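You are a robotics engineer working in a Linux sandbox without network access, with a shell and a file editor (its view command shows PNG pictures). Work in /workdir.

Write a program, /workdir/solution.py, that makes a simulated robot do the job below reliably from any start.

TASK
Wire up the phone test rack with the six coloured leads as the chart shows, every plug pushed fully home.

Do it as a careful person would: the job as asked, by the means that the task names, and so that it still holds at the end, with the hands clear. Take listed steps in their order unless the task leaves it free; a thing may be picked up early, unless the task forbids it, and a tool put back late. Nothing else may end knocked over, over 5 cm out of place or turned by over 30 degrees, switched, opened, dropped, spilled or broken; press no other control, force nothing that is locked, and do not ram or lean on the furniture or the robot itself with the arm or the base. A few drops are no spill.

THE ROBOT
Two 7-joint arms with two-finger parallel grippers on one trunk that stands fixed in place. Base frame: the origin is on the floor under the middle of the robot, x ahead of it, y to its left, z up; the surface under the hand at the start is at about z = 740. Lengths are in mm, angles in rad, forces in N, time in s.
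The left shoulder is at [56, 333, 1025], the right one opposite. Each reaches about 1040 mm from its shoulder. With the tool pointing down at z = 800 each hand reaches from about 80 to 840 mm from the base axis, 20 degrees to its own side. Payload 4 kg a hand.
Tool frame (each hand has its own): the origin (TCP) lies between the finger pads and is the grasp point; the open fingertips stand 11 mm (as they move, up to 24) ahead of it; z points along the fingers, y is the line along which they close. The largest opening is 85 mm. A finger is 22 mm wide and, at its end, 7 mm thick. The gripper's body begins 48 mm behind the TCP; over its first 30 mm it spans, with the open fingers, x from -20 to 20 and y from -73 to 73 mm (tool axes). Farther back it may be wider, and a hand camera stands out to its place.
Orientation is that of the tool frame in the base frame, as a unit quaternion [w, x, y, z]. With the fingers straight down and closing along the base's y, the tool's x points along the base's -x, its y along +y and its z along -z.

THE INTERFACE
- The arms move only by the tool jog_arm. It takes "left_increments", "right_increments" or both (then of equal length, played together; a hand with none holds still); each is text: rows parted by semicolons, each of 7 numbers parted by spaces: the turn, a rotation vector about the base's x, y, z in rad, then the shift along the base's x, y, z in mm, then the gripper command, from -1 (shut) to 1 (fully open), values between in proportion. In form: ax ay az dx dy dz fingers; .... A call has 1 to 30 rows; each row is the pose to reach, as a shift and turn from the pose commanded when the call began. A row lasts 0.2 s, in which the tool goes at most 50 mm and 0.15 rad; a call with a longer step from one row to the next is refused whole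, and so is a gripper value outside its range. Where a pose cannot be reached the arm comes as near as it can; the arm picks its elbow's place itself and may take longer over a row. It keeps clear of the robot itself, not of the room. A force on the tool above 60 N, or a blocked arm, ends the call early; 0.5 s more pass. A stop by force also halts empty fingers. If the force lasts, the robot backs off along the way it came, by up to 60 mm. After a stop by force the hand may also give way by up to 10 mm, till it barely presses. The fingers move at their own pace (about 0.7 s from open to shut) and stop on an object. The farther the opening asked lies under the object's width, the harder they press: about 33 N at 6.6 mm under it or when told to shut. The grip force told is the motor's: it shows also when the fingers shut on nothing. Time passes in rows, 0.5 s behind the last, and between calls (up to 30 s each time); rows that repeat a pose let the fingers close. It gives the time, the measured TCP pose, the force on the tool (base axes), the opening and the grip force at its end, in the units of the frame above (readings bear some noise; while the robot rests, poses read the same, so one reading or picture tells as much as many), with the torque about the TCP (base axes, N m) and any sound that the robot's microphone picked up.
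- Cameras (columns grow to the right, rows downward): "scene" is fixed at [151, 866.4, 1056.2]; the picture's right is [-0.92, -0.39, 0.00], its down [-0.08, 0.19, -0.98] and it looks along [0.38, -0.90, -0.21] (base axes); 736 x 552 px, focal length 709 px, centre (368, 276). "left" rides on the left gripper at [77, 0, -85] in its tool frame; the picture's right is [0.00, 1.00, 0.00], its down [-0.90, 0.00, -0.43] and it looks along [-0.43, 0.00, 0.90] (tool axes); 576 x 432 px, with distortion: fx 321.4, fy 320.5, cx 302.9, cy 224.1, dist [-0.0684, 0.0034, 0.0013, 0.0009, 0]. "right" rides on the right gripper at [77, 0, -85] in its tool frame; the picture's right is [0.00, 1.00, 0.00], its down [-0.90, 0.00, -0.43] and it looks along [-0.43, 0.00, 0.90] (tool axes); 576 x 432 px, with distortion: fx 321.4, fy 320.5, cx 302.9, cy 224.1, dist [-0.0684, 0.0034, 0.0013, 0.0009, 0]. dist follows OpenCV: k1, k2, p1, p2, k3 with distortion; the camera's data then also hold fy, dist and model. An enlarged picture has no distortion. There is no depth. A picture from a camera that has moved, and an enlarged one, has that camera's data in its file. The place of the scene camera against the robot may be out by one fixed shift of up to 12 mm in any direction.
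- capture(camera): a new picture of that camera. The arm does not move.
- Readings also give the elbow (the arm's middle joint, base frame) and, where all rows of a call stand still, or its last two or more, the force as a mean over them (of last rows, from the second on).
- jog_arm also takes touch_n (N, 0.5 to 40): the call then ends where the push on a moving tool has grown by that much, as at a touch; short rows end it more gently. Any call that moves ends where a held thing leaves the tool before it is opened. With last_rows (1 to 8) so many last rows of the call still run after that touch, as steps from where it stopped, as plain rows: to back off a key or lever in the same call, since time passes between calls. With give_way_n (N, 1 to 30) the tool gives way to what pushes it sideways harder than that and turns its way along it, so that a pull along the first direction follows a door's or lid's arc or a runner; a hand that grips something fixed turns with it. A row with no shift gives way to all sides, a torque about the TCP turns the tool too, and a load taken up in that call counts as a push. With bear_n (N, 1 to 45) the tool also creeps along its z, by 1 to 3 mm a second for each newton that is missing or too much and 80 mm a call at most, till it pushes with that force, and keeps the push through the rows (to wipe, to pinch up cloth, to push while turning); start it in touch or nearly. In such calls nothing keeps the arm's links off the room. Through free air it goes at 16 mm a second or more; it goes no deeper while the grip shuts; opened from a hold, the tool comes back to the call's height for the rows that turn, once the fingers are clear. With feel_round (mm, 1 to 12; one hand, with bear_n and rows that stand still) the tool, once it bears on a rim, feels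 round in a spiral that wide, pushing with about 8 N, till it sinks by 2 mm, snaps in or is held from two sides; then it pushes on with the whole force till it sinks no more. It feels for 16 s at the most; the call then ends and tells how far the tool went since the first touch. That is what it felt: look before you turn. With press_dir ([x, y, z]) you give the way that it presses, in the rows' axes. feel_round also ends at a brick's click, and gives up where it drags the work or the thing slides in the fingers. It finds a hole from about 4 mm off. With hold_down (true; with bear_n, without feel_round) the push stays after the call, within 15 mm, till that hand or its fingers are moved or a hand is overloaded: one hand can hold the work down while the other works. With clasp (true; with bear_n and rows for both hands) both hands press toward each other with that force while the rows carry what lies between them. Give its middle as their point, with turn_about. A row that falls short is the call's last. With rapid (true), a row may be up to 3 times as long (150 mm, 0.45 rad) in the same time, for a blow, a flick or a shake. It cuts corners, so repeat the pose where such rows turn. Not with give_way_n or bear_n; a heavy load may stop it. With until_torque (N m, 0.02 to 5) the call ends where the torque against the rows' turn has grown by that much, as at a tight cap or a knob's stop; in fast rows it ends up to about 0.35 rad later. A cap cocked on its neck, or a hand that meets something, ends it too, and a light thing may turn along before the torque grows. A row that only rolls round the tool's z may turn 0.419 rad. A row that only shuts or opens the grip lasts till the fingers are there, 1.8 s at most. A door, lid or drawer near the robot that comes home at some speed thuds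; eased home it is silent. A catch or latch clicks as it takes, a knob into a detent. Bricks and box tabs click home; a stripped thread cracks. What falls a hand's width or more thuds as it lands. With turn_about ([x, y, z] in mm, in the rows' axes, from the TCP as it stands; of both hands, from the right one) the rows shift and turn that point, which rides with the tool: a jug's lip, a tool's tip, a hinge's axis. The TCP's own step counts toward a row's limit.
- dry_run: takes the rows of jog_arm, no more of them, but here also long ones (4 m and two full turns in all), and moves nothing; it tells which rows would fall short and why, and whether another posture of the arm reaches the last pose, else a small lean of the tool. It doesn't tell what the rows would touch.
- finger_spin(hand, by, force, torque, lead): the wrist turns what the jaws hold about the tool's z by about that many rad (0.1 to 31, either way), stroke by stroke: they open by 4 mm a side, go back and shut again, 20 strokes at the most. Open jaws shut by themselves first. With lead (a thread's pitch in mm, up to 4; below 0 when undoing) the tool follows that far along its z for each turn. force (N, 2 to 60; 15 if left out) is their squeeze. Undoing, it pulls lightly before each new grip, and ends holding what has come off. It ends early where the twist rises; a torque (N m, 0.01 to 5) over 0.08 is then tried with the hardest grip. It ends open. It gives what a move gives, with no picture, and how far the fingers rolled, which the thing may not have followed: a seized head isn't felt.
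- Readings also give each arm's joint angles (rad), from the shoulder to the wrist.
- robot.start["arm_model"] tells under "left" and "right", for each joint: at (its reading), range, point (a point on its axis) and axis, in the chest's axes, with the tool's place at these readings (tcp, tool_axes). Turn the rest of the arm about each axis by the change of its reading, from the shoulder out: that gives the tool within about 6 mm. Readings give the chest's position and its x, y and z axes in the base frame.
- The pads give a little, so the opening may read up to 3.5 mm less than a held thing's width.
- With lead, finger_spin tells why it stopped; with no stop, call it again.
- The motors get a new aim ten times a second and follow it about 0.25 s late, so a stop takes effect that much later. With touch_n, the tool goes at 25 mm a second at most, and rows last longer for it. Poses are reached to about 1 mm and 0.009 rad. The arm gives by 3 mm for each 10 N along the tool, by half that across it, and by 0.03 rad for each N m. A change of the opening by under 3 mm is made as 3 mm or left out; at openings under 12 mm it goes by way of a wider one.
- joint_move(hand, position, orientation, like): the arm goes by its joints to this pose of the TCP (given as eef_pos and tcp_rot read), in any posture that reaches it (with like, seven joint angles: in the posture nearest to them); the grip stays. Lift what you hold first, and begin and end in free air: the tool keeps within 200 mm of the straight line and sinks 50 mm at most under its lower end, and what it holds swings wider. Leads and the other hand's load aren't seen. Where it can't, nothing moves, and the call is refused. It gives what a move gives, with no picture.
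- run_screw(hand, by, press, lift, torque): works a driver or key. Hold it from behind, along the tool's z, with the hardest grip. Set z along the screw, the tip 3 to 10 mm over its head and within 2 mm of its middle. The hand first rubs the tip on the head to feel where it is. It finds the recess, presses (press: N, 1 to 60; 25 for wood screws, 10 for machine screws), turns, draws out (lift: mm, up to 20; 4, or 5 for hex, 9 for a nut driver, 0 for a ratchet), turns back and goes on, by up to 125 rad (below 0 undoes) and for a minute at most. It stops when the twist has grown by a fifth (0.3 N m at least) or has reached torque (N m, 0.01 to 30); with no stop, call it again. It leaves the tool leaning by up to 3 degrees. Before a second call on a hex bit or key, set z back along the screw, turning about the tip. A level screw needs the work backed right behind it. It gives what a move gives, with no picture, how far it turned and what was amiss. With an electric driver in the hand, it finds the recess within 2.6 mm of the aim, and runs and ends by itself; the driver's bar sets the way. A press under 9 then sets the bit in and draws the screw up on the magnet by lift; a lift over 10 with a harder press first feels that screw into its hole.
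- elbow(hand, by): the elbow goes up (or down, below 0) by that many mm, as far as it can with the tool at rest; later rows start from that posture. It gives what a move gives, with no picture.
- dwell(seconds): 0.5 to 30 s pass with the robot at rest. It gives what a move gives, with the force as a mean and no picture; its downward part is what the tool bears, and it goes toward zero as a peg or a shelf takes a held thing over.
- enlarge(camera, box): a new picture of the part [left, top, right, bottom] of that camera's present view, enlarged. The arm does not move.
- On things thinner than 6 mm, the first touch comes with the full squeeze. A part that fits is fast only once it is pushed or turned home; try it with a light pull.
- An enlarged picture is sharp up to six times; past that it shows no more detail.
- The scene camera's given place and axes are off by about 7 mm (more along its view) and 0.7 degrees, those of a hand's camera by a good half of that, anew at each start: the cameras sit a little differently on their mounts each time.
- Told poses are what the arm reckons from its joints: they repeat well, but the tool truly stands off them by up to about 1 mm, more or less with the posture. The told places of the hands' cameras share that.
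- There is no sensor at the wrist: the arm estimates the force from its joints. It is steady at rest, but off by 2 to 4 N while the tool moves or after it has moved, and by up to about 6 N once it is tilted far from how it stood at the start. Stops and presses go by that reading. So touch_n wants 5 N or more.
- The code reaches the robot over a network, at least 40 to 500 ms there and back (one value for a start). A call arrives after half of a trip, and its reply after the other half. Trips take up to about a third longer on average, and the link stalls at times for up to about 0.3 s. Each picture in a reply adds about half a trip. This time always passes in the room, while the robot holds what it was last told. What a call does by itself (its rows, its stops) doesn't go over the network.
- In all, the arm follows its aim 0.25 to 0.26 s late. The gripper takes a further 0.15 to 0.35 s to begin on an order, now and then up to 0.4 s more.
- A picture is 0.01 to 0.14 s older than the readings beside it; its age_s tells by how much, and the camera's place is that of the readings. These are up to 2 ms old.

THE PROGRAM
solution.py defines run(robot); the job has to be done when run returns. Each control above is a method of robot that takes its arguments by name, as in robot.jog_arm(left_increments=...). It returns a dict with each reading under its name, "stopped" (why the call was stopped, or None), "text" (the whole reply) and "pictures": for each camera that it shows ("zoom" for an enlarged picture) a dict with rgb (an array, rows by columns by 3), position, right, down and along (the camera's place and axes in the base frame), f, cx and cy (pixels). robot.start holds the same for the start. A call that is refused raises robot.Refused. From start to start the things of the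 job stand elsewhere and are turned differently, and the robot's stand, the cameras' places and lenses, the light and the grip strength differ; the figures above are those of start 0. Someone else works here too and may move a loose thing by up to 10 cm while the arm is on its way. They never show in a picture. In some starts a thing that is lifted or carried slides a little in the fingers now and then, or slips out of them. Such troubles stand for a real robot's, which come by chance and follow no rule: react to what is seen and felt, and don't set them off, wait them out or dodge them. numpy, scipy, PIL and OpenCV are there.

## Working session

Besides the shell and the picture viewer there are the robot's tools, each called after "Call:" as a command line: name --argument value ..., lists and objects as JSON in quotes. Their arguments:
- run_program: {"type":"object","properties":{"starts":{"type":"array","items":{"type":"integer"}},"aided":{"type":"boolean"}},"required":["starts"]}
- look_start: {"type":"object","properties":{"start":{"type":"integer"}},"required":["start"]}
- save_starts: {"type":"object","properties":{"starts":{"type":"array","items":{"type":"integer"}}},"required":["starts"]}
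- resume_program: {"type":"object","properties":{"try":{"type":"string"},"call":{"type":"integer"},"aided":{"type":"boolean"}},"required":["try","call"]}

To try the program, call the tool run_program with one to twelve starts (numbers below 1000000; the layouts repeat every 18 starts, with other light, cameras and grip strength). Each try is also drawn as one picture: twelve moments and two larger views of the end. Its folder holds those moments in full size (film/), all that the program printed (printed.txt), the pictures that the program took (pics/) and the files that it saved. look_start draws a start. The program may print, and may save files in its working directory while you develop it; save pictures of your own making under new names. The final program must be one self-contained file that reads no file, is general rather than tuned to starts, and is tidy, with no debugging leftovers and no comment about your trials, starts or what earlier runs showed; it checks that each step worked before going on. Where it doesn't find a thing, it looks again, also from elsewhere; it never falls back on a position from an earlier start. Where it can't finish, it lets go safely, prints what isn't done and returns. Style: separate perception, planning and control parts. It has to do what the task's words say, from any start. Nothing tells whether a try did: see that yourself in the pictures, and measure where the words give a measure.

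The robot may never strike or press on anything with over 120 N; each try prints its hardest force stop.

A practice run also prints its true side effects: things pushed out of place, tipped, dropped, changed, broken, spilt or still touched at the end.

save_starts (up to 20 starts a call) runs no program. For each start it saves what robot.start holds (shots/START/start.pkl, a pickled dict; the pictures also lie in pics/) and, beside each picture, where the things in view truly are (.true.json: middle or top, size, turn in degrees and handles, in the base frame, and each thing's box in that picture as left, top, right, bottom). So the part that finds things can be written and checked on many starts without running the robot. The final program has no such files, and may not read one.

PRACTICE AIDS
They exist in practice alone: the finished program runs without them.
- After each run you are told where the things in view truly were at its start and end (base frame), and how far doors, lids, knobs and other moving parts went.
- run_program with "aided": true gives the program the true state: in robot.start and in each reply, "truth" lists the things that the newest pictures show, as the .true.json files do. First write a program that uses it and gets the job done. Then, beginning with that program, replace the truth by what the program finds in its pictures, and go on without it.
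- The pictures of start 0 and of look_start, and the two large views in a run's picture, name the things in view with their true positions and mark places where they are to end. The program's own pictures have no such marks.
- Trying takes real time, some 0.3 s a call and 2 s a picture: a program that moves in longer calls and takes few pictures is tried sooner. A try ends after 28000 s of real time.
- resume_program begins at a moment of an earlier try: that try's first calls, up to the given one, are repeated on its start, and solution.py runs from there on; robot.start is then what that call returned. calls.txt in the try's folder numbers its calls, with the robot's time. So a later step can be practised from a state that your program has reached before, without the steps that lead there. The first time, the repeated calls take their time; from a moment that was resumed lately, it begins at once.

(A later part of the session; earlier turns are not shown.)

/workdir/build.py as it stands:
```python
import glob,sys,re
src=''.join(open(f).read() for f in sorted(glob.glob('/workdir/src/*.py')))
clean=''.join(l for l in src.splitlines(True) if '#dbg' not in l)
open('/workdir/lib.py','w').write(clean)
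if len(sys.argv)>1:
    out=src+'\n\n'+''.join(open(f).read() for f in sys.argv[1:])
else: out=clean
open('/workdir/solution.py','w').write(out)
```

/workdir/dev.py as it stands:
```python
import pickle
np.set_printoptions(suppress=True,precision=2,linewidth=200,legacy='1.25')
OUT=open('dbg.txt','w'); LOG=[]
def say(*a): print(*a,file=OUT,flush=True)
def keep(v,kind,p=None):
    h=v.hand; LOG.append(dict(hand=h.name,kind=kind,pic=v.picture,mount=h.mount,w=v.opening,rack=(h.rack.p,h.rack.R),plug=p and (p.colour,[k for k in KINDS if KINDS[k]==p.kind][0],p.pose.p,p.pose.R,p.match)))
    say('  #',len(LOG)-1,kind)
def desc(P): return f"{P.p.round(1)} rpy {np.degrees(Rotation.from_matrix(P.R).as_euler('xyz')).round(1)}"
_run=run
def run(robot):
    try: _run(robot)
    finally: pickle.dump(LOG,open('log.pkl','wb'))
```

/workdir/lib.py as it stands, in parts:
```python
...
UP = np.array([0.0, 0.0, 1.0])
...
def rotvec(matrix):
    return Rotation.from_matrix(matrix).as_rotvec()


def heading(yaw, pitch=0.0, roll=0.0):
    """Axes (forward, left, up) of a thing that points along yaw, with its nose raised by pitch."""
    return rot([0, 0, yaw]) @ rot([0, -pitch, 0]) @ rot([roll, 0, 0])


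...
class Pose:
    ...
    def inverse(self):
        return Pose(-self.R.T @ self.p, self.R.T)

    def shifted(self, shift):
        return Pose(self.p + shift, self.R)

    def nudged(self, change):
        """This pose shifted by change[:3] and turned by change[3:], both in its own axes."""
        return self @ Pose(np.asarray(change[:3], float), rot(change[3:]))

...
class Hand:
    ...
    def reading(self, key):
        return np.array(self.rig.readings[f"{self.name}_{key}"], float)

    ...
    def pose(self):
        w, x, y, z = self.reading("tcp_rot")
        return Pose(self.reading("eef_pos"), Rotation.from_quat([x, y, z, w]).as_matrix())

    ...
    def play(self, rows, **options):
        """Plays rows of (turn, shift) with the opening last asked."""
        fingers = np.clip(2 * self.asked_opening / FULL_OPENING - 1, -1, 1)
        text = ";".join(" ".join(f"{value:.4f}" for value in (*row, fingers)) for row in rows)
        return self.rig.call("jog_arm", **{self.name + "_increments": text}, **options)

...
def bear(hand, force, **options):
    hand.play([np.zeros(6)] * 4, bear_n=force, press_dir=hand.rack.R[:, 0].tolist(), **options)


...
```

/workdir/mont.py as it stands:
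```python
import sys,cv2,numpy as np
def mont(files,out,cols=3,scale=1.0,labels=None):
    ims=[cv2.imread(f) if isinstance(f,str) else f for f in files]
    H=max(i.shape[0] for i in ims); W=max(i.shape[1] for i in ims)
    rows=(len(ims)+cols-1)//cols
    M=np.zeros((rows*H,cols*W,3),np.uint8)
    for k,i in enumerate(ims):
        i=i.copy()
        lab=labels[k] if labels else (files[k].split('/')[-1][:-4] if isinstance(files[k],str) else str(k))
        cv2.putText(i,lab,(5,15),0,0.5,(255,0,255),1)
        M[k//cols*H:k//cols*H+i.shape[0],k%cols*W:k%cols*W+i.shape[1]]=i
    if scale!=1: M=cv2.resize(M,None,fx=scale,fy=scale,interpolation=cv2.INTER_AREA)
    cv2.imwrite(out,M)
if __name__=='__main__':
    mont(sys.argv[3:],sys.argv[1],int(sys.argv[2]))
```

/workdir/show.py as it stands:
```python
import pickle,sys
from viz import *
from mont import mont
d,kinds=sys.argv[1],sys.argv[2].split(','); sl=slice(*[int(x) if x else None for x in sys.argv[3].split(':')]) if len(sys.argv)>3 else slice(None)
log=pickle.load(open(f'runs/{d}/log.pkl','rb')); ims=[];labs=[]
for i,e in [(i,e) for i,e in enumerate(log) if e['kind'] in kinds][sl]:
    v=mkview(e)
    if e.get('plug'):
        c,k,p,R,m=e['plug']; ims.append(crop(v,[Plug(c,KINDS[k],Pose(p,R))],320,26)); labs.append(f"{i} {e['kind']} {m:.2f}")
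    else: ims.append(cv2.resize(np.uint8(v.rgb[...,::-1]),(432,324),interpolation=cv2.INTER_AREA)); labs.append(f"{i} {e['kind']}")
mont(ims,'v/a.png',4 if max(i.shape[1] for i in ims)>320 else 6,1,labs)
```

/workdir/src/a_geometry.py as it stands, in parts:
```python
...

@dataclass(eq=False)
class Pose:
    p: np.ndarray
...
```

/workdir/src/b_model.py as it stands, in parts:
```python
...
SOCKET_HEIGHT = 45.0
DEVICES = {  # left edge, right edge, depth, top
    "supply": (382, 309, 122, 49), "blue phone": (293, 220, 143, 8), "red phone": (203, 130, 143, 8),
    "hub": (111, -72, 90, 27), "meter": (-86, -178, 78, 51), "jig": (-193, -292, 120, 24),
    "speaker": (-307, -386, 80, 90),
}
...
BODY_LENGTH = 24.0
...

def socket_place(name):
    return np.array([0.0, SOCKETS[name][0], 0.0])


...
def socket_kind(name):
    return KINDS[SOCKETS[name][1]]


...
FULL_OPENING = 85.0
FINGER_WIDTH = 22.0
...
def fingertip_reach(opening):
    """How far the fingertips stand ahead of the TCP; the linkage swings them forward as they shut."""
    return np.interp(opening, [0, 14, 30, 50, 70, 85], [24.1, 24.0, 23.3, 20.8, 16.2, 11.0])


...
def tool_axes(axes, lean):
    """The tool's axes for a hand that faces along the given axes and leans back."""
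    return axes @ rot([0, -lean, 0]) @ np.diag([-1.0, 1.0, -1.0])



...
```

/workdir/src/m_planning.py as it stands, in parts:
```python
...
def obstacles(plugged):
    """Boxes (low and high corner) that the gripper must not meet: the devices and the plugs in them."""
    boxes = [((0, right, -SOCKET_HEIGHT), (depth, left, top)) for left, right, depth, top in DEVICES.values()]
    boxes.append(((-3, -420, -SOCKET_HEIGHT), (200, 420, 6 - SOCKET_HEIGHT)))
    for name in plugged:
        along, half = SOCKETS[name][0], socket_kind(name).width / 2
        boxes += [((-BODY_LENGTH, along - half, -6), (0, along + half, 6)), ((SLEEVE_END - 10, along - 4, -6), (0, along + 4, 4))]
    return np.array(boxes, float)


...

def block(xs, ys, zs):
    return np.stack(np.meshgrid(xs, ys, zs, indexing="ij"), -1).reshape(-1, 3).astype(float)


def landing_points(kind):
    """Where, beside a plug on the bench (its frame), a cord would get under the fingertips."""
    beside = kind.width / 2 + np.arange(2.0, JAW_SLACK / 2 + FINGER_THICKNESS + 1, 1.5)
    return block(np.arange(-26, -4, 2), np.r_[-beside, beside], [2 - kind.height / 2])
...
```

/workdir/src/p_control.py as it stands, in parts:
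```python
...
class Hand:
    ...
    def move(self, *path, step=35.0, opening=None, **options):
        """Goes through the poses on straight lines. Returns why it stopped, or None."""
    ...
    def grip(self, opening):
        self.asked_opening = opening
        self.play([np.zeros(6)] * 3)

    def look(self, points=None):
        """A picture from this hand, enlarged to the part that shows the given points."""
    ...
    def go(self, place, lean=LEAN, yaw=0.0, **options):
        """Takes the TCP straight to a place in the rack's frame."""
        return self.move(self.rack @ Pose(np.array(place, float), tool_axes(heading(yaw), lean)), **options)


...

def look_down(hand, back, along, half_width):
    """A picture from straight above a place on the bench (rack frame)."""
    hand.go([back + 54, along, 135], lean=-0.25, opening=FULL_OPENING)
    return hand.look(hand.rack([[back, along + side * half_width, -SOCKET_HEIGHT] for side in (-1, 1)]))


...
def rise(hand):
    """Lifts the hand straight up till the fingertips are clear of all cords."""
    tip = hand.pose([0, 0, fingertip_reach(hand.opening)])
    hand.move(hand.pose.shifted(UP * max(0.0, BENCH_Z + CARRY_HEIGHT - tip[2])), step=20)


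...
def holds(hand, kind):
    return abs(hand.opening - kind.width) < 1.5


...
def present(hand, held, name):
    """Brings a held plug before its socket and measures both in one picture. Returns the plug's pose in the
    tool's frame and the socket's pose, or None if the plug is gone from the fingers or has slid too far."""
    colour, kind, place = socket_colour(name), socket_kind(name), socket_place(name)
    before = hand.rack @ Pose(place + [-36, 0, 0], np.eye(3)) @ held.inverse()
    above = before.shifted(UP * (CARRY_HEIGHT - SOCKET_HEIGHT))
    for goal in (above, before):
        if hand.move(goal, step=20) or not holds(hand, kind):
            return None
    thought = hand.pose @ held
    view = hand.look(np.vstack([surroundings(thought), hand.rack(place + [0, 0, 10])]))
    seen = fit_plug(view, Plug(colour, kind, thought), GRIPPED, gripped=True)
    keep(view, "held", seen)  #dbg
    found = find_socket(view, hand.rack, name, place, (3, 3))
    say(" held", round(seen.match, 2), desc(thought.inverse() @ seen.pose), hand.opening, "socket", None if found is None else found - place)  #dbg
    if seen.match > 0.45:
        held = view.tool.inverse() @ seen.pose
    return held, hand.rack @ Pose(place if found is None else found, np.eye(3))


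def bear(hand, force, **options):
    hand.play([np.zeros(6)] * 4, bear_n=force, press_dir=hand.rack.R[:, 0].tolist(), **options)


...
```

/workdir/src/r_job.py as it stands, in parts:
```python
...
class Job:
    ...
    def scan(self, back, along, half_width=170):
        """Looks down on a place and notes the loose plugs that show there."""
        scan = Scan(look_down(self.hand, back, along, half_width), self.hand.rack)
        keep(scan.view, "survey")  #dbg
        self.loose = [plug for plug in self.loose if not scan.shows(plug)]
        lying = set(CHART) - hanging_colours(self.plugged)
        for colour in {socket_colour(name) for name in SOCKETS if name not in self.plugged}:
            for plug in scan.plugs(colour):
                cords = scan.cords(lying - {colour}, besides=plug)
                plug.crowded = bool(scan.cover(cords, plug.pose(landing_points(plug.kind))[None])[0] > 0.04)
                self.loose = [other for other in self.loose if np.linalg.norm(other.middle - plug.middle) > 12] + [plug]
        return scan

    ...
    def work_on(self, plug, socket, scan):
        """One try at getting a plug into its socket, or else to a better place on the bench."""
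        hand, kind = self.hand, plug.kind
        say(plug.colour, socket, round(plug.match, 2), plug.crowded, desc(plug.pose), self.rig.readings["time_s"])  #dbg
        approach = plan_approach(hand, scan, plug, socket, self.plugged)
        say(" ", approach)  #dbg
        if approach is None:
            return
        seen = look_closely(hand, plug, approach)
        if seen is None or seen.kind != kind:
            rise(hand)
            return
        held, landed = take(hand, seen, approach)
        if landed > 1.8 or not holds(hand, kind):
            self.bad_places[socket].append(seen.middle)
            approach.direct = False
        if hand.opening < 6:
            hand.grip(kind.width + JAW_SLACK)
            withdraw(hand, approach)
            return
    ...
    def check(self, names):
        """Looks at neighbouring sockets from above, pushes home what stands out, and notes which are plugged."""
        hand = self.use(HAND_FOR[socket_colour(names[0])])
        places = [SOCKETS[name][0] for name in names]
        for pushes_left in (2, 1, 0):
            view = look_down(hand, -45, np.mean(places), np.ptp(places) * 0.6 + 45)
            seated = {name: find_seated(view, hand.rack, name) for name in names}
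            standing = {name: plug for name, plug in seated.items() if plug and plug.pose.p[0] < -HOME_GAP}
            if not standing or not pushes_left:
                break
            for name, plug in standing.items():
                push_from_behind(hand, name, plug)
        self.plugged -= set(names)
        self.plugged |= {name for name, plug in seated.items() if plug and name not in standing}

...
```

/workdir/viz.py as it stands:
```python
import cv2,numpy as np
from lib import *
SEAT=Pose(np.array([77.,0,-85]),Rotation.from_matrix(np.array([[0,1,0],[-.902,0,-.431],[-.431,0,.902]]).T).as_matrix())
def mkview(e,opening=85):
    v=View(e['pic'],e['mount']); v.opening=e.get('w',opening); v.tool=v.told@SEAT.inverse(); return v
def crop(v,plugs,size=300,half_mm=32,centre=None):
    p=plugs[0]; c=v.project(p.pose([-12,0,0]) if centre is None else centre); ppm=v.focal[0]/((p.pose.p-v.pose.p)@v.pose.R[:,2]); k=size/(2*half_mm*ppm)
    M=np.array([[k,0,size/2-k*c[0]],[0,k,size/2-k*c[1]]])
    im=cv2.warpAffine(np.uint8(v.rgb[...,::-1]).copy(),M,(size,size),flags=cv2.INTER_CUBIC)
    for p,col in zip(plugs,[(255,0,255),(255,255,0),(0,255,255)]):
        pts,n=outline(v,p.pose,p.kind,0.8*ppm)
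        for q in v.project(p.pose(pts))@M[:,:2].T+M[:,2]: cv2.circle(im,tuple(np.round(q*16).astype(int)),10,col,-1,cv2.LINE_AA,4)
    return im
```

```bash
cd /workdir && ls runs && ls runs/012_start0 && cat runs/012_start0/dbg.txt | cut -c1-220
```

```text
002_start1
003_start0
004_start0
005_start0
006_start0
006_start14
006_start2
006_start5
007_start0
007_start1
007_start3
007_start8
008_start0
008_start1
009_start1
009_start10
009_start11
009_start13
009_start15
009_start16
009_start17
009_start3
009_start5
009_start8
010_start0
011_start0
012_start0
calls.txt
dbg.txt
film
film.png
log.pkl
pics
printed.txt
solution.py
left calibrated 11 0.3 [573.1   87.17 784.33] [-2.3   0.71 -3.56]
  # 0 survey
  # 1 survey
right calibrated 12 0.3 [573.57  87.38 785.55] [0.95 0.46 3.11]
  # 2 survey
  # 3 survey
  # 4 survey
green speaker 0.94 False [ -91.1 -296.2  -40.5] rpy [ 0.  -0.2  7.7] 49.7
  Approach(lean=0.3, turned=False, offset=array([0., 0., 0.]), direct=True)
  # 5 near
 near 1.0 [ 0.   0.1 -0. ] rpy [ 0.  -0.1  0.8]
 take 8.9 [ 1.25 -0.49  0.14] [ 2.2 -0.6 -1.1] [ 0.41  0.62  0.12  2.24  0.85 -0.02  2.12] [-285.47 -325.28  580.45]
  # 6 held
 held 0.86 [-0.2 -0.  -0.2] rpy [-0.   0.1  0.6] 8.9 socket [ 0.   -0.5   0.06]
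  before [-15.6  -0.7   0. ] rpy [-0.2  0.2 -0.4]
  touch [-5.2  0.  -0.4] rpy [ 0.  -0.1  0.2] 7.8
  push 15 False [ -16.17 -345.1    -1.15] 0.275 [-14.6  -1.4   2.3]
  ! snap None
  push 22 True [ -11.71 -345.3    -1.36] 0.273 [-16.8  -1.3   1.9]
  eased [ -11.74 -345.25   -1.25] 0.289 [-2.4 -0.8 -3.6]
  # 7 survey
green jig audio 0.99 False [ -96.5 -234.7  -40.5] rpy [ 0.  -0.1 39.2] 80.8
  Approach(lean=0.3, turned=False, offset=array([0., 0., 0.]), direct=True)
  # 8 near
 near 1.0 [-0.2  0.5 -0.1] rpy [ 0.  -0.1  0.4]
 take 8.9 [ 0.28 -0.49  0.04] [ 1.4 -1.5 -0.5] [ 0.08  0.68 -0.33  2.17  1.15  0.1   2.39] [-252.57 -402.18  568.55]
  # 9 held
 held 0.81 [-0.4  0.4 -0.4] rpy [-0.   0.5  0.2] 8.9 socket [ 0.   -0.11 -0.27]
  before [-16.3  -0.3   0.4] rpy [0.2 0.  0. ]
  touch [-5.3 -0.1 -0. ] rpy [-0.4  0.2  0.2] 7.7
  push 15 False [ -17.26 -265.07   -0.47] 0.287 [-14.9  -1.5   1.7]
  ! snap None
  push 22 True [ -13.9  -264.91   -0.61] 0.281 [-18.4  -2.8   2.5]
  eased [ -13.88 -264.98   -0.48] 0.299 [-4.2 -0.8 -2. ]
  # 10 survey
yellow jig USB 1.0 False [ -67.  -176.2  -40.9] rpy [-0.  -0.1  0.6] 113.5
  Approach(lean=0.3, turned=False, offset=array([0., 0., 0.]), direct=True)
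  # 11 near
 near 1.0 [ 0.  -0.4 -0.2] rpy [-0.1  0.7 -0.1]
 take 12.5 [-0.45 -0.07 -0.24] [ 0.6 -0.4 -0.5] [ 0.42  0.73 -0.28  1.97  1.06  0.41  1.57] [-255.47 -308.48  553.55]
  # 12 held
 held 0.97 [-0. -0.  0.] rpy [-0.4 -0.2  0.2] 12.5 socket [ 0.   -0.25  0.07]
  before [-9.8  0.1 -0.2] rpy [ 0.2  0.2 -0.2]
  touch [-5.   0.  -0.2] rpy [ 0.   0.8 -0.1] 2.0
  bear [-2.9  0.3 -0.4] rpy [0.1 1.  0.1] 4.1
  push 15 False [ -17.   -217.12   -0.25] 0.289 [-15.9  -3.1   2.9]
  ! snap None
  push 22 True [ -13.75 -217.13   -0.17] 0.287 [-20.1  -2.3   5.1]
  eased [ -13.77 -217.18   -0.38] 0.299 [-3.9 -0.1 -2.4]
  # 13 survey
yellow meter out 1.0 False [ -67.5 -120.9  -40.4] rpy [ 0.1 -0.1 21.1] 145.6
  Approach(lean=0.3, turned=False, offset=array([0., 0., 0.]), direct=True)
  # 14 near
 near 0.99 [-0.   0.2 -0.1] rpy [-0.1  0.3 -0. ]
 take 15.8 [-0.16 -0.32  0.56] [ 1.  -0.8  0. ] [ 0.37  0.77 -0.4   1.92  1.12  0.39  1.85] [-239.67 -317.28  542.55]
  # 15 held
 held 0.97 [ 0.3 -0.  -0. ] rpy [-0.2  0.2  0.1] 15.8 socket [ 0.   -0.11 -0.08]
  before [-11.8   0.3   0.8] rpy [ 0.3 -0.3  0.2]
  touch [-5.1  0.4  0.1] rpy [-0.1  0.9 -0.2] 3.9
  push 15 False [ -17.88 -153.9     0.45] 0.289 [-15.4  -4.2   3.6]
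  ! snap None
  push 22 True [ -13.62 -154.03    0.21] 0.283 [-22.5  -4.5   6.9]
  eased [ -13.65 -153.95   -0.08] 0.299 [-2.8 -2.8 -0.1]
  # 16 survey
white meter in 0.89 False [-73.9 -73.2 -41. ] rpy [-0.1 -0.1 14.7] 176.1
  Approach(lean=0.3, turned=False, offset=array([0., 0., 0.]), direct=True)
  # 17 near
 near 1.0 [-0.3  0.   0.1] rpy [-0.   0.2  0. ]
 take 12.5 [-0.01 -0.58  0.26] [ 0.3 -1.6 -1. ] [ 0.49  0.81 -0.42  1.81  1.04  0.52  1.74] [-241.37 -280.38  530.35]
  # 18 held
 held 0.67 [ 0.2  0.  -0.1] rpy [-0.1  0.6  0.1] 12.5 socket [ 0.   -0.02  0.1 ]
  before [-10.4  -0.   -0.3] rpy [ 0.2  0.1 -0.1]
  touch [-5.   0.4 -0.3] rpy [-0.3  0.   0.1] 2.0
  ! snap None
  bear [ 0.4  0.2 -0.4] rpy [-0.5  0.6  0.1] 7.4
  eased [ -13.44 -108.02    0.28] 0.307 [-3.1 -2.2  0.7]
  # 19 survey
white hub 3 0.86 False [-89.3 -21.3 -40.5] rpy [-0.  -0.1 25.4] 206.2
  Approach(lean=0.3, turned=False, offset=array([0., 0., 0.]), direct=True)
  # 20 near
 near 1.0 [-0.6  0.1  0.2] rpy [-0.1  0.1  0.1]
 take 15.8 [ 0.47  1.26 -0.44] [ 0.5 -0.8 -1.7] [ 0.52  0.85 -0.47  1.74  1.03  0.54  1.9 ] [-237.57 -265.48  517.15]
  # 21 held
 held 0.57 [ 0.   0.2 -0.1] rpy [-0.4 -0.1 -0.1] 15.8 socket [0.   0.11 0.06]
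  before [-12.5   0.    0.6] rpy [-0.2  0.   0.1]
  touch [-6.9  0.   0.1] rpy [-0.2  0.   0.1] 2.1
  bear [-5.1  0.1 -0.1] rpy [-0.4  0.7  0.1] 3.9
  push 15 False [-16.63 -47.01  -0.81] 0.281 [-14.9  -5.1   3.7]
  ! snap None
  push 22 True [-12.47 -46.87  -0.72] 0.279 [-20.2  -5.3   4.7]
  eased [-12.4  -46.88  -1.01] 0.295 [-2.5 -1.7 -0.2]
  # 22 survey
red hub 2 1.0 False [-86.8  16.  -40.4] rpy [ 0.  -0.1  4.4] 242.7
  Approach(lean=0.3, turned=False, offset=array([-12.,   0.,   0.]), direct=True)
  # 23 near
 near 1.0 [0.9 0.1 0.2] rpy [-0.1  0.2  0.2]
 take 15.8 [ 0.18 -0.28  0.38] [-0.3  0.6 -0.7] [ 0.08  0.91 -0.86  2.01  1.46  0.84  1.17] [-185.    224.93  503.67]
  # 24 held
 held 0.98 [ 0.4 -0.2  0.3] rpy [-0.4 -0.5  0.3] 15.8 socket [0.   0.07 0.5 ]
  before [-11.8  -0.4   0.1] rpy [ 0.3  0.2 -0.4]
  touch [-5.3  0.2 -0.4] rpy [0.1 0.2 0.1] 3.7
  push 15 False [-17.9   -1.73  -0.14] 0.287 [-14.7   2.3   4.9]
  push 22 False [-14.39  -1.62  -0.07] 0.283 [-17.4   3.2   4.5]
  ! snap None
  push 30 True [-12.83  -1.87  -0.04] 0.273 [-30.    6.1   8.6]
  eased [-12.72  -1.91  -0.36] 0.299 [-3.2  0.  -0.1]
  # 25 survey
black supply 1.0 False [-35.8 310.7 -39.6] rpy [-0.  -0.1  9. ] 277.4
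  Approach(lean=0.3, turned=False, offset=array([-20.,   4.,   0.]), direct=True)
  # 26 near
 near 0.98 [ 0.9  0.2 -0.1] rpy [ 0.2 -0.2 -0.1]
 take 10.9 [-0.27  0.54 -0.03] [-0.4  0.4 -1.5] [-0.73  0.9  -0.89  2.09  1.57  0.64  1.73] [-276.1   467.73  505.57]
  # 27 held
 held 0.76 [ 0.3 -0.2  0.2] rpy [-0.  -0.2 -0. ] 10.9 socket [ 0.   -0.25 -0.03]
  before [-12.   -0.9   0.2] rpy [ 0.2 -0.1 -0.1]
  touch [-5.1  0.1  0.1] rpy [-0.2  0.6 -0. ] 3.9
  push 15 False [-18.21 345.5   -2.54] 0.273 [-14.7   0.6   3.7]
  push 22 False [-17.38 345.36  -3.01] 0.261 [-23.6  -0.6   3.5]
  push 30 False [-16.47 345.11  -3.76] 0.253 [-28.6   0.2   5.3]
  push 38 False [-10.21 345.28  -5.1 ] 0.247 [-31.   -1.3   3.7]
  push 45 False [-10.24 345.31  -4.9 ] 0.229 [-42.5  -3.9   8.3]
  eased [-10.11 345.27  -5.44] 0.273 [-2.3  0.3 -5.3]
  # 28 seated
 seated supply 0.53 [-4.6 -0.2 -0. ] rpy [-0.  -0.1  0.1]
  # 29 survey
blue hub 1 1.0 False [-43.7 125.4 -40.5] rpy [-0.1 -0.  14.9] 317.0
  Approach(lean=0.3, turned=False, offset=array([-12.,   4.,   0.]), direct=True)
  # 30 near
 near 0.99 [ 0.8 -0.1  0.2] rpy [-0.1  0.   0.1]
 take 15.8 [ 0.07 -1.02 -0.02] [-0.3  0.7  0.5] [-0.1   0.83 -0.71  2.03  1.41  0.68  1.25] [-207.3   279.73  526.57]
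  # 31 held
 held 0.94 [ 0.4 -0.   0.2] rpy [-0.2 -0.2  0.1] 15.8 socket [0.   0.07 0.44]
  before [-12.4  -0.4  -0.1] rpy [-0.  -0.2  0. ]
  touch [-5.5 -0.2 -0.2] rpy [0.1 0.  0.1] 3.5
  push 15 False [-18.08  43.04  -0.16] 0.285 [-13.1   3.    2. ]
  ! snap None
  push 22 True [-13.98  43.25  -0.18] 0.281 [-16.1   2.1   2.6]
  eased [-13.15  43.11  -0.39] 0.295 [-2.4  2.4 -1.4]
  # 32 survey
black supply 1.0 False [-26.8 256.5 -39.6] rpy [-0.1 -0.1 -7.1] 350.2
  Approach(lean=0.3, turned=False, offset=array([-8.,  0.,  0.]), direct=True)
  # 33 near
 near 0.98 [ 1.2  0.4 -0. ] rpy [-0.1 -0.2  0.1]
 take 10.9 [0.19 0.31 0.47] [ 0.   0.3 -0.2] [-0.63  0.87 -0.82  2.07  1.48  0.52  2.  ] [-260.2   436.83  514.77]
  # 34 held
 held 0.58 [ 0.  -0.1  1. ] rpy [-0.  -2.9  0.1] 10.9 socket None
  before [-22.3   1.3  -4.2] rpy [-0.   1.5 -0.3]
  touch [-22.7   1.7  -3.4] rpy [ 0.4  2.5 -0.1] -13.7
  bear [-22.7   1.8  -3.8] rpy [ 0.6  3.  -0.2] -13.7
  ! None stopped in row 4 (left hand): it sank and bears again, or is held from two sides; the commanded pose is now the measured one
  feel [-2.4  3.7  4.4] rpy [1.7 3.1 0.2] 6.6
  push 15 False [-16.37 349.08   4.05] 0.176 [-15.    0.6   4.5]
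  push 22 False [-16.46 349.07   3.92] 0.168 [-22.2  -0.6   6.8]
  push 30 False [-16.55 349.13   3.79] 0.16 [-29.6  -0.1   9.2]
  push 38 False [-15.58 348.98   3.04] 0.146 [-35.9  -0.5  11.3]
  push 45 False [-15.46 349.07   2.79] 0.13 [-40.5  -5.5  13.4]
  eased [-14.88 348.97   2.89] 0.184 [-3.8 -0.4 -0.1]
  # 35 seated
 seated supply 0.57 [-6.1  0.3 -0. ] rpy [-0.1 -0.1 -2.1]
  push 15 False [-41.83 345.88  -8.86] 0.285 [-15.5  -0.4   2.4]
  push 22 False [-41.61 345.93  -9.81] 0.277 [-20.7  -0.4   3.1]
  push 30 False [-40.54 346.19 -12.5 ] 0.263 [-28.2  -2.2   1.2]
  push 38 False [-35.26 346.66 -21.84] 0.241 [-30.    0.2  -7.6]
  ! None stopped in row 2 (left hand): the force on the tool passed its limit at 60 N (the readings are from after the stop); the commanded pose is now the mea
  push 45 False [-34.68 346.71 -21.33] 0.222 [ 0.3 -0.4  0. ]
  eased [-29.39 346.81 -21.61] 0.226 [0.4 0.7 0.2]
  # 36 seated
 seated supply 0.0 [0. 0. 0.] rpy [0. 0. 0.]
  # 37 survey
blue blue phone 1.0 False [-57.1 176.9 -40.9] rpy [ 0.1 -0.1 27. ] 419.2
  Approach(lean=0.3, turned=False, offset=array([-12.,   0.,   0.]), direct=True)
  # 38 near
 near 0.99 [ 0.6 -0.  -0. ] rpy [-0.1  0.6 -0.1]
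 take 12.5 [-0.63 -0.39  0.18] [-0.1  0.5 -0.2] [ 0.    0.72 -0.43  2.09  1.31  0.5   1.15] [-236.2   247.93  557.57]
  # 39 held
 held 0.92 [ 0.8 -0.1  0.5] rpy [-0.2 -0.3  0.3] 12.5 socket [ 0.   -0.01  0.47]
  before [-10.2   0.    0.2] rpy [-0.1  0.   0.1]
  touch [-4.5  0.4 -0.6] rpy [0.  0.1 0.1] 2.5
  bear [-3.1  0.3 -0.4] rpy [0.  0.6 0.2] 3.9
  push 15 False [-18.31 255.55   0.18] 0.291 [-15.    0.6   4.4]
  ! snap None
  push 22 True [-14.17 255.55  -0.13] 0.289 [-17.6  -0.3   5.7]
  eased [-14.09 255.55  -0.32] 0.305 [-2.2 -0.3 -0.2]
  # 40 survey
red red phone 0.82 False [-89.   71.5 -40.8] rpy [-0.  -0.1 18.2] 453.2
  Approach(lean=0.3, turned=False, offset=array([-16.,  -8.,   0.]), direct=True)
  # 41 near
 near 1.0 [ 0.4 -0.2  0. ] rpy [0.  0.4 0.2]
 take 12.5 [-0.74  0.07 -0.02] [-0.1  1.   1.2] [ 0.31  0.72 -0.37  2.08  1.22  0.5   1.11] [-250.    164.63  559.77]
  # 42 held
 held 0.92 [ 0.6 -0.1  0.3] rpy [-0.2 -0.1  0.3] 12.5 socket [0.   0.01 0.58]
  before [-9.8 -0.6  0.6] rpy [ 0.2 -0.  -0.4]
  touch [-4.4 -0.2 -0.3] rpy [-0.2  0.2  0.1] 2.6
  push 15 False [-16.29 165.33   0.47] 0.289 [-11.8   0.    2.8]
  ! snap None
  push 22 True [-14.22 165.19   0.6 ] 0.279 [-22.6   0.5   7.1]
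  eased [-14.1  165.19   0.33] 0.297 [-1.6  0.3 -0.3]
  # 43 seated
 seated supply 0.0 [ 0. -0.  0.] rpy [ 0. -0. -0.]
  # 44 seated
 seated blue phone 0.85 [-0.4  0.5 -0. ] rpy [ 0.1 -0.1 -0. ]
  # 45 seated
 seated red phone 0.94 [-0.4  0.1 -0. ] rpy [0.2 0.  0. ]
  # 46 seated
 seated hub 12 V 0.11 [ 2.5 -0.  -0. ] rpy [-0.   0.1 -0.1]
  # 47 seated
 seated hub 1 0.93 [-0.2  0.3 -0. ] rpy [ 0.  -0.1 -0.2]
  # 48 seated
 seated hub 2 0.96 [-0.1  0.3 -0. ] rpy [ 0.1 -0.1  0. ]
  # 49 seated
 seated hub 3 0.82 [ 0.4 -0.1  0.1] rpy [-1.2 -0.5 -0.3]
  # 50 seated
 seated meter in 1.0 [0.2 0.  0. ] rpy [ 0.7 -0.1 -0.2]
  # 51 seated
 seated meter out 0.88 [ 0.2  0.6 -0.1] rpy [ 2.7 -0.1  0.3]
  # 52 seated
 seated jig USB 0.97 [ 0.2  0.1 -0.1] rpy [-1.4  0.  -0.1]
  # 53 seated
 seated jig audio 0.99 [-0.  -0.1 -0.1] rpy [ 0.2 -0.1 -0.3]
  # 54 seated
 seated speaker 0.99 [ 0.3 -0.  -0.1] rpy [-0.1  0.  -0.1]
  # 55 survey
  # 56 survey
  # 57 survey
  # 58 survey
  # 59 survey
  # 60 survey
  # 61 survey
  # 62 survey
  # 63 survey
  # 64 survey
  # 65 survey
  # 66 survey
  # 67 survey
  # 68 survey
  # 69 survey
  # 70 survey
  # 71 survey
  # 72 survey
  # 73 survey
```

```bash
cd /workdir && awk 'NR>=190 && NR<=235' runs/012_start0/calls.txt | cut -c1-200; python -c "
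import pickle,numpy as np
l=pickle.load(open('runs/012_start0/log.pkl','rb'))
e=l[27]; print(e['hand'],e['rack'],e['mount'])"
```

```text
190 273.6 s jog_arm
191 274.6 s jog_arm
192 277.4 s jog_arm
193 277.5 s enlarge
194 280.7 s jog_arm
195 280.7 s enlarge
196 282.6 s jog_arm
197 284.8 s jog_arm
198 285.8 s jog_arm
199 287.2 s jog_arm
200 289.0 s jog_arm
201 290.4 s jog_arm
202 292.0 s jog_arm
203 293.4 s jog_arm
204 294.8 s jog_arm
205 294.9 s enlarge
206 296.2 s jog_arm
207 297.3 s jog_arm
208 299.4 s jog_arm
209 300.9 s jog_arm
210 302.2 s jog_arm
211 303.6 s jog_arm
212 305.0 s jog_arm
213 306.4 s jog_arm
214 307.8 s jog_arm
215 309.8 s jog_arm
216 311.2 s jog_arm
217 312.4 s jog_arm
218 314.4 s jog_arm
219 314.5 s enlarge
220 317.0 s jog_arm
221 317.1 s enlarge
222 321.2 s jog_arm
223 321.3 s enlarge
224 323.0 s jog_arm
225 325.2 s jog_arm
226 326.2 s jog_arm
227 327.4 s jog_arm
228 329.0 s jog_arm
229 330.4 s jog_arm
230 332.0 s jog_arm
231 333.8 s jog_arm
232 335.0 s jog_arm
233 335.1 s enlarge
234 336.4 s jog_arm
235 337.4 s jog_arm
left (array([573.09554098,  87.17499541, 784.32629465]), array([[ 9.99999673e-01,  8.09045985e-04,  0.00000000e+00],
       [-8.09045985e-04,  9.99999673e-01,  0.00000000e+00],
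       [ 0.00000000e+00,  0.00000000e+00,  1.00000000e+00]])) [-2.30206262e+00  7.14428404e-01 -3.56038616e+00  1.15761637e-03
  5.59980348e-03  3.23732013e-03]
```

```bash
cd /workdir && cat > ex1.py <<'E'
def _run(robot):
    say(robot.start.keys(), robot.start.get("pictures",{}).keys())
    class H(Hand):
        def __init__(s,rig,name): s.rig,s.name,s.asked_opening=rig,name,0.0
    class Rg(Rig):
        def __init__(s,robot): s.robot,s.readings,s.snapped=robot,robot.start,False
    rig=Rg(robot); hand=H(rig,"left"); hand.rack=Pose(np.array([573.0955,87.175,784.326]),heading(-0.0008))
    def rep(tag): say(tag, hand.rig.snapped, hand.rack.inverse()(hand.pose([0, 0, 24])), round(float(np.arcsin(hand.pose.R[0, 2])), 3), hand.reading("ft_force"), hand.reading("moment"), hand.opening, hand.reading("finger_force"))
    rep("start")
    first=hand.pose; tip0=first([0,0,24]); x=hand.rack.R[:,0]
    for force in (10,14,17,20,23,26,29,32,35,38):
        for k in range(2):
            tip=hand.pose([0,0,24]); off=tip0-tip; off-=x*(off@x)
            turn=rotvec(first.R@hand.pose.R.T)
            shift=off-np.cross(turn,tip-hand.pose.p)
            hand.play([np.r_[turn,shift]]*4,bear_n=force,press_dir=x.tolist())
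            rep(f"push {force}")
            if rig.snapped: break
        if rig.snapped: break
    bear(hand,3); rep("eased")
E
python build.py dev.py ex1.py
```

```text
(no output)
```

Call:
resume_program --try "012_start0" --call 208

```text
start 0: the program ran to its end; ended at 313 s after 10 calls; force stops 0; side effects: rack black lead a is still touched; picture: runs/013_start0/film.png
truly, at the start (base frame, mm): black lead middle [426.0, 354.0, 742.0]; black barrel plug middle [527.0, 396.0, 745.0], turned -81.0 degrees; black barrel plug middle [535.0, 345.0, 745.0], turned -81.0 degrees; blue lead middle [410.0, 207.0, 742.0]; blue slim plug middle [504.0, 259.0, 744.0], turned -75.0 degrees; blue wide plug middle [519.0, 209.0, 744.0], turned -75.0 degrees; red lead middle [368.0, 120.0, 742.0]; red slim plug middle [470.0, 154.0, 744.0], turned -86.0 degrees; red wide plug middle [475.0, 102.0, 744.0], turned -86.0 degrees; white lead middle [379.0, 4.0, 742.0]; white wide plug middle [472.0, 60.0, 744.0], turned -71.0 degrees; white slim plug middle [487.0, 11.0, 744.0], turned -75.0 degrees; yellow lead middle [388.0, -67.0, 742.0]; yellow wide plug middle [493.0, -38.0, 744.0], turned -87.0 degrees; yellow slim plug middle [493.0, -89.0, 744.0], turned -89.0 degrees; green lead middle [362.0, -200.0, 742.0]
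truly, at the end (base frame, mm): black lead middle [447.0, 405.0, 755.0]; black barrel plug middle [562.0, 432.0, 786.0], turned -90.0 degrees; black barrel plug middle [536.0, 345.0, 746.0], turned -97.0 degrees; blue lead middle [410.0, 207.0, 742.0]; blue slim plug middle [504.0, 259.0, 744.0], turned -75.0 degrees; blue wide plug middle [519.0, 209.0, 744.0], turned -75.0 degrees; red lead middle [430.0, 75.0, 755.0]; red slim plug middle [472.0, 154.0, 744.0], turned -72.0 degrees; red wide plug middle [562.0, 85.0, 785.0], turned -90.0 degrees; white lead middle [459.0, 8.0, 764.0]; white wide plug middle [562.0, 40.0, 785.0], turned -90.0 degrees; white slim plug middle [561.0, -21.0, 785.0], turned -90.0 degrees; yellow lead middle [459.0, -98.0, 764.0]; yellow wide plug middle [562.0, -67.0, 785.0], turned -90.0 degrees; yellow slim plug middle [561.0, -130.0, 785.0], turned -90.0 degrees; green lead middle [459.0, -219.0, 764.0]
```

```bash
cd /workdir && cat runs/013_start0/dbg.txt | cut -c1-420; grep -n "push\|snap\|feel\|bear" runs/010_start0/dbg.txt | cut -c1-200 | head -60
```

```text
dict_keys(['stopped', 'text', 'time_s', 'left_eef_pos', 'left_tcp_rot', 'left_ft_force', 'left_moment', 'left_grip_width', 'left_finger_force', 'left_joint angles', 'left_elbow', 'right_eef_pos', 'right_tcp_rot', 'right_ft_force', 'right_moment', 'right_grip_width', 'right_finger_force', 'right_joint angles', 'right_elbow', "left joints allow a turn about the tool's z of", 'chest position', 'chest axes', 'stopped in 
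start False [-19.47 345.31  -0.77] 0.283 [ 2.   2.4 -1.9] [-0.4  -0.11 -0.14] 10.9 33.1
push 10 False [-18.66 345.45  -2.03] 0.275 [-9.1  0.   1.4] [-0.17 -0.02  0.  ] 10.9 32.5
push 10 False [-18.62 345.32  -2.08] 0.281 [-9.3  1.  -0.2] [-0.11 -0.01  0.07] 10.9 32.5
push 14 False [-18.56 345.32  -2.  ] 0.279 [-14.2   0.3   0.2] [-0.11  0.12  0.06] 10.9 33.5
push 14 False [-18.56 345.42  -1.93] 0.275 [-12.5   0.5  -4.3] [-0.12  0.18  0.03] 10.9 32.7
push 17 False [-17.97 345.27  -2.07] 0.283 [-17.    0.8  -4.2] [-0.11  0.16  0.02] 10.9 32.5
push 17 False [-17.52 345.3   -0.78] 0.281 [-16.5   0.8  -3.5] [-0.15  0.14  0.01] 10.9 33.0
push 20 False [-15.67 345.29  -0.37] 0.283 [-18.1   1.1  -2.5] [-0.1   0.01 -0.03] 10.9 33.1
push 20 False [-15.56 345.12  -0.4 ] 0.279 [-19.9   0.5  -1.7] [-0.1   0.02  0.02] 10.9 32.9
  ! snap None
push 23 True [-13.68 345.13  -0.24] 0.287 [-22.4   0.1  -1.2] [-0.04 -0.06 -0.05] 10.9 32.5
eased True [-13.61 345.13  -0.3 ] 0.307 [ -3.8   0.4 -11.4] [-0.03 -0.21 -0.01] 10.9 32.5
10: push 30 stopped in row 5 (right hand): it sank and bears again, or is held from two sides; the commanded pose is now the measured one [ 1.93 -0.02 -4.32] rpy [-0.29 10.8   0.44] [ 0.9 -1.3 -1.8] s
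21: push 30 stopped in row 5 (right hand): it sank and bears again, or is held from two sides; the commanded pose is now the measured one [ 1.53 -0.25 -4.57] rpy [-1.91 10.65 -0.27] [-0.7 -1.1 -2.6] s
32: push 30 stopped in row 5 (right hand): it sank and bears again, or is held from two sides; the commanded pose is now the measured one [-0.78  0.6   0.46] rpy [-0.32  9.84  1.64] [-1.   0.  -3.1] N
33: push 45 None [ 3.    0.83 -2.42] rpy [-0.74 12.83  1.74] [-36.4  -4.4   7.8] snap 115.2 []
44: push 30 stopped in row 5 (right hand): it sank and bears again, or is held from two sides; the commanded pose is now the measured one [ 1.59  0.19 -2.57] rpy [-0.48  9.47  0.75] [ 0.1 -1.7 -0.8] s
55: push 30 stopped in row 5 (right hand): it sank and bears again, or is held from two sides; the commanded pose is now the measured one [ 1.78  0.62 -1.31] rpy [-1.92  9.84  0.14] [-0.4 -0.8 -1.6] s
66: push 30 stopped in row 5 (right hand): it sank and bears again, or is held from two sides; the commanded pose is now the measured one [ 0.69  0.66 -0.69] rpy [-0.73  5.46  0.75] [ 0.5  0.3 -1.4] s
78: push 30 stopped in row 5 (left hand): it sank and bears again, or is held from two sides; the commanded pose is now the measured one [-2.99  0.67 -0.17] rpy [-0.14  9.89  0.85] [-1.7  0.7 -2.4] No
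79: push 45 None [ 4.14  0.47 -2.51] rpy [ 0.61 12.41  0.58] [-32.1   7.4   5.6] snap 258.4 []
90: push 30 stopped in row 5 (left hand): it sank and bears again, or is held from two sides; the commanded pose is now the measured one [ 0.8   0.48 -0.46] rpy [0.19 5.61 0.57] [-1.3  0.6  0.7] snap 
101: push 30 stopped in row 5 (left hand): it sank and bears again, or is held from two sides; the commanded pose is now the measured one [ 0.44  0.84 -1.66] rpy [-0.95  9.76 -0.17] [ 0.2  0.  -1.4] s
112: push 30 None [-3.23 -0.04  1.06] rpy [-0.83  2.06  2.31] [-7.2 11.7  1. ] None 356.1 [('the left tool went since the first touch', [1.9, -0.9, 2.2])]
113: push 45 None [ 2.19  0.4  -0.87] rpy [1.03 4.32 1.84] [-35.2   7.4  11.8] snap 357.7 []
124: push 30 stopped in row 5 (left hand): it sank and bears again, or is held from two sides; the commanded pose is now the measured one [ 0.26 -0.4  -0.45] rpy [ 1.51  2.8  -2.1 ] [-0.4 -0.2 -1.1] s
135: push 30 stopped in row 5 (left hand): it sank and bears again, or is held from two sides; the commanded pose is now the measured one [ 1.35  0.53 -1.43] rpy [-0.96  6.3   1.65] [ 0.1  0.  -1.4] s
```

```bash
cd /workdir && python - <<'E'
import re
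p='src/p_control.py'; s=open(p).read()
i=s.index('def bear(hand, force')
s=s[:i]+'''PUSH_STEPS = (17, 21, 25, 29, 33, 38, 45)
SIDE_YIELD = 0.1        # mm by which a push gives way to each newton from the side


class Push:
    """A straight push into the rack. The arm sags under load, which would jam a plug, so each step also sets the
    hand back on its line: the tool's pose, free along the socket's axis, in which the plug stands straight."""

    def __init__(self, hand, line):
        self.hand, self.line, self.inward = hand, line, hand.rack.R[:, 0]
        self.tip = np.array([0, 0, fingertip_reach(hand.opening)])
        self.corrections = np.zeros(6)

    @property
    def travel(self):
        """How far the fingertips are past their place in the line's pose."""
        return (self.hand.pose(self.tip) - self.line(self.tip)) @ self.inward

    def bear(self, force, row, **options):
        self.corrections += row
        self.hand.play([row] * 4, bear_n=force, press_dir=self.inward.tolist(), **options)
        say("  push", force, self.hand.rig.snapped, round(self.travel, 1), self.hand.rack.R.T @ (self.hand.pose(self.tip) - self.line(self.tip)), np.degrees(rotvec(self.hand.pose.R @ self.line.R.T)), self.hand.reading("ft_force"))  #dbg

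    def press(self, force):
        pose = self.hand.pose
        turn = rotvec(self.line.R @ pose.R.T)
        astray = self.line(self.tip) - pose(self.tip) + SIDE_YIELD * self.hand.reading("ft_force")
        shift = astray - self.inward * (astray @ self.inward) - np.cross(turn, pose.R @ self.tip)
        self.bear(force, np.r_[turn, shift])

    def ease(self):
        self.bear(3, -self.corrections)

    def drive_home(self):
        """Pushes harder step by step till the plug snaps in or the fingers slide, then takes the load off."""
        for force in PUSH_STEPS:
            if self.hand.rig.snapped or self.travel > 3.0:
                break
            self.press(force)
        self.ease()


def insert(hand, held, socket, kind):
    """Sets a held plug into its socket and pushes it home. Returns whether its nose went in."""
    def tool_at(gap):
        return socket.nudged([-gap, 0, 0, 0, 0, 0]) @ held.inverse()

    def entered():
        return hand.rig.snapped or push.travel + kind.nose[0] > 2.2

    hand.rig.snapped = False
    push = Push(hand, tool_at(0.0))
    hand.move(tool_at(kind.nose[0] + 6), step=12)
    hand.move(tool_at(kind.nose[0] + 3))
    say("  before", desc(socket.inverse() @ hand.pose @ held))  #dbg
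    hand.move(tool_at(0.0), step=2, touch_n=8)
    say("  touch", desc(socket.inverse() @ hand.pose @ held), round(push.travel + kind.nose[0], 1))  #dbg
    if push.travel + kind.nose[0] < -3.0:
        return False
    push.press(12)
    if not entered():
        push.bear(14, np.zeros(6), feel_round=4)
        socket = socket.nudged([0, *(socket.inverse() @ hand.pose @ held).p[1:], 0, 0, 0])
        push = Push(hand, tool_at(0.0))
    if not entered():
        return False
    push.drive_home()
    return True


def let_go(hand, kind):
    hand.grip(kind.width + 12)
    hand.move(hand.pose.shifted(-2 * hand.rack.R[:, 0] + UP * 20), step=10)
    rise(hand)


def push_from_behind(hand, name, gap):
    """Shuts the fingers round the sleeve of a plug that stands out by gap, and pushes on the back of its body."""
    axes = tool_axes(np.eye(3), 0.0)
    tip = socket_place(name) + [-BODY_LENGTH - FINGER_WIDTH / 2, 0, -8]
    line = hand.rack @ Pose(tip - fingertip_reach(6.0) * axes[:, 2], axes)
    grasp = line.shifted(-(gap + 1.5) * hand.rack.R[:, 0])
    hand.move(grasp.shifted(UP * 90), grasp.shifted(UP * 25), opening=16.0)
    if not hand.move(grasp, step=4, touch_n=8):
        hand.grip(0.0)
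        hand.rig.snapped = False
        push = Push(hand, line)
        push.press(12)
        push.drive_home()
    let_go(hand, socket_kind(name))
'''
s=s.replace('''def look_down(hand, back, along, half_width):
    """A picture from straight above a place on the bench (rack frame)."""
    hand.go([back + 54, along, 135], lean=-0.25, opening=FULL_OPENING)
    return hand.look(hand.rack([[back, along + side * half_width, -SOCKET_HEIGHT] for side in (-1, 1)]))
''','''def look_down(hand, place, half_width):
    """A picture from straight above a place (rack frame)."""
    hand.go([place[0] + 54, place[1], 135], lean=-0.25, opening=FULL_OPENING)
    return hand.look(hand.rack([np.add(place, [0, side * half_width, 0]) for side in (-1, 1)]))
''')
s=s.replace('''    for goal in (above, before):
        if hand.move(goal, step=20) or not holds(hand, kind):
            return None
''','''    if hand.move(above, step=20) or hand.move(before, step=5, touch_n=12) or not holds(hand, kind):
        return None
    hand.move(before)
''')
open(p,'w').write(s)
p='src/r_job.py'; s=open(p).read()
s=s.replace('look_down(self.hand, back, along, half_width)','look_down(self.hand, [back, along, -SOCKET_HEIGHT], half_width)')
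s=s.replace('look_down(hand, -45, np.mean(places), np.ptp(places) * 0.6 + 45)','look_down(hand, [-22, np.mean(places), 0], np.ptp(places) * 0.6 + 50)')
s=s.replace('push_from_behind(hand, name, plug)','push_from_behind(hand, name, -plug.pose.p[0])')
s=s.replace('''        if seen is None or seen.kind != kind:
            rise(hand)
''','''        if seen is None or seen.kind != kind:
            rise(hand)
''')
open(p,'w').write(s)
E
cat > ex1.py <<'E'
def _run(robot):
    class H(Hand):
        def __init__(s,rig,name): s.rig,s.name,s.asked_opening=rig,name,0.0
    class Rg(Rig):
        def __init__(s,robot): s.robot,s.readings,s.snapped=robot,robot.start,False
    rig=Rg(robot); hand=H(rig,"left"); hand.rack=Pose(np.array([573.0955,87.175,784.326]),heading(-0.0008))
    push_from_behind(hand,"supply",4.6)
E
python build.py dev.py ex1.py
```

```text
(no output)
```

Call:
resume_program --try "012_start0" --call 218

```text
start 0: the program ran to its end; ended at 332 s after 12 calls; force stops 0; side effects: none; picture: runs/014_start0/film.png
truly, at the start (base frame, mm): black lead middle [426.0, 354.0, 742.0]; black barrel plug middle [527.0, 396.0, 745.0], turned -81.0 degrees; black barrel plug middle [535.0, 345.0, 745.0], turned -81.0 degrees; blue lead middle [410.0, 207.0, 742.0]; blue slim plug middle [504.0, 259.0, 744.0], turned -75.0 degrees; blue wide plug middle [519.0, 209.0, 744.0], turned -75.0 degrees; red lead middle [368.0, 120.0, 742.0]; red slim plug middle [470.0, 154.0, 744.0], turned -86.0 degrees; red wide plug middle [475.0, 102.0, 744.0], turned -86.0 degrees; white lead middle [379.0, 4.0, 742.0]; white wide plug middle [472.0, 60.0, 744.0], turned -71.0 degrees; white slim plug middle [487.0, 11.0, 744.0], turned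 -75.0 degrees; yellow lead middle [388.0, -67.0, 742.0]; yellow wide plug middle [493.0, -38.0, 744.0], turned -87.0 degrees; yellow slim plug middle [493.0, -89.0, 744.0], turned -89.0 degrees; green lead middle [362.0, -200.0, 742.0]
truly, at the end (base frame, mm): black lead middle [447.0, 406.0, 752.0]; black barrel plug middle [562.0, 432.0, 784.0], turned -90.0 degrees; black barrel plug middle [536.0, 345.0, 746.0], turned -97.0 degrees; blue lead middle [410.0, 207.0, 742.0]; blue slim plug middle [504.0, 259.0, 744.0], turned -75.0 degrees; blue wide plug middle [519.0, 209.0, 744.0], turned -75.0 degrees; red lead middle [430.0, 75.0, 755.0]; red slim plug middle [472.0, 154.0, 744.0], turned -72.0 degrees; red wide plug middle [562.0, 85.0, 785.0], turned -90.0 degrees; white lead middle [459.0, 8.0, 764.0]; white wide plug middle [562.0, 40.0, 785.0], turned -90.0 degrees; white slim plug middle [561.0, -21.0, 785.0], turned -90.0 degrees; yellow lead middle [459.0, -98.0, 764.0]; yellow wide plug middle [562.0, -67.0, 785.0], turned -90.0 degrees; yellow slim plug middle [561.0, -130.0, 785.0], turned -90.0 degrees; green lead middle [459.0, -219.0, 764.0]
```

```bash
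cd /workdir && cat runs/014_start0/dbg.txt | cut -c1-220
```

```text
  push 12 False -6.2 [-6.15  0.2  -0.68] [-0.23  1.15 -0.18] [-10.9  -1.1   3.1]
  push 17 False -6.1 [-6.11  0.19 -0.98] [0.23 0.57 0.16] [-17.8  -0.6   3.7]
  push 21 False -6.1 [-6.11  0.2  -0.88] [-0.23  0.8  -0.07] [-20.6  -0.3   1.5]
  push 25 False -5.9 [-5.92  0.14 -1.18] [-0.11  0.11  0.16] [-26.4   0.7   1.5]
  ! snap None
  push 29 True -1.6 [-1.62  0.1   0.42] [-0.   -0.11  0.28] [-25.   -1.   -0.8]
  push 3 True -1.7 [-1.72 -0.    0.32] [0.   0.11 0.28] [-2.8  1.3  2.3]
```

```bash
cd /workdir && python - <<'E'
p='src/b_model.py'; s=open(p).read()
s=s.replace('''def socket_place(name):''','''def rack_boxes():
    """The low and high corners of the devices and of the plate that they stand on."""
    boxes = [((0, right, -SOCKET_HEIGHT), (depth, left, top)) for left, right, depth, top in DEVICES.values()]
    return boxes + [((-3, -420, -SOCKET_HEIGHT), (200, 420, 6 - SOCKET_HEIGHT))]


def socket_place(name):''')
s=s.replace('''@dataclass(eq=False)
class Pose''','''@dataclass(eq=False)
class Pose''')
open(p,'w').write(s)
p='src/a_geometry.py'; s=open(p).read()
s=s.replace('''@dataclass(eq=False)
class Pose''','''def block(xs, ys, zs):
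    """All points of a grid."""
    return np.stack(np.meshgrid(xs, ys, zs, indexing="ij"), -1).reshape(-1, 3).astype(float)


@dataclass(eq=False)
class Pose''')
open(p,'w').write(s)
p='src/m_planning.py'; s=open(p).read()
s=s.replace('''def block(xs, ys, zs):
    return np.stack(np.meshgrid(xs, ys, zs, indexing="ij"), -1).reshape(-1, 3).astype(float)


''','')
s=s.replace('''    boxes = [((0, right, -SOCKET_HEIGHT), (depth, left, top)) for left, right, depth, top in DEVICES.values()]
    boxes.append(((-3, -420, -SOCKET_HEIGHT), (200, 420, 6 - SOCKET_HEIGHT)))
''','''    boxes = rack_boxes()
''')
open(p,'w').write(s)
E
python show.py 012_start0 survey 16:28
```

```text
(no output)
```

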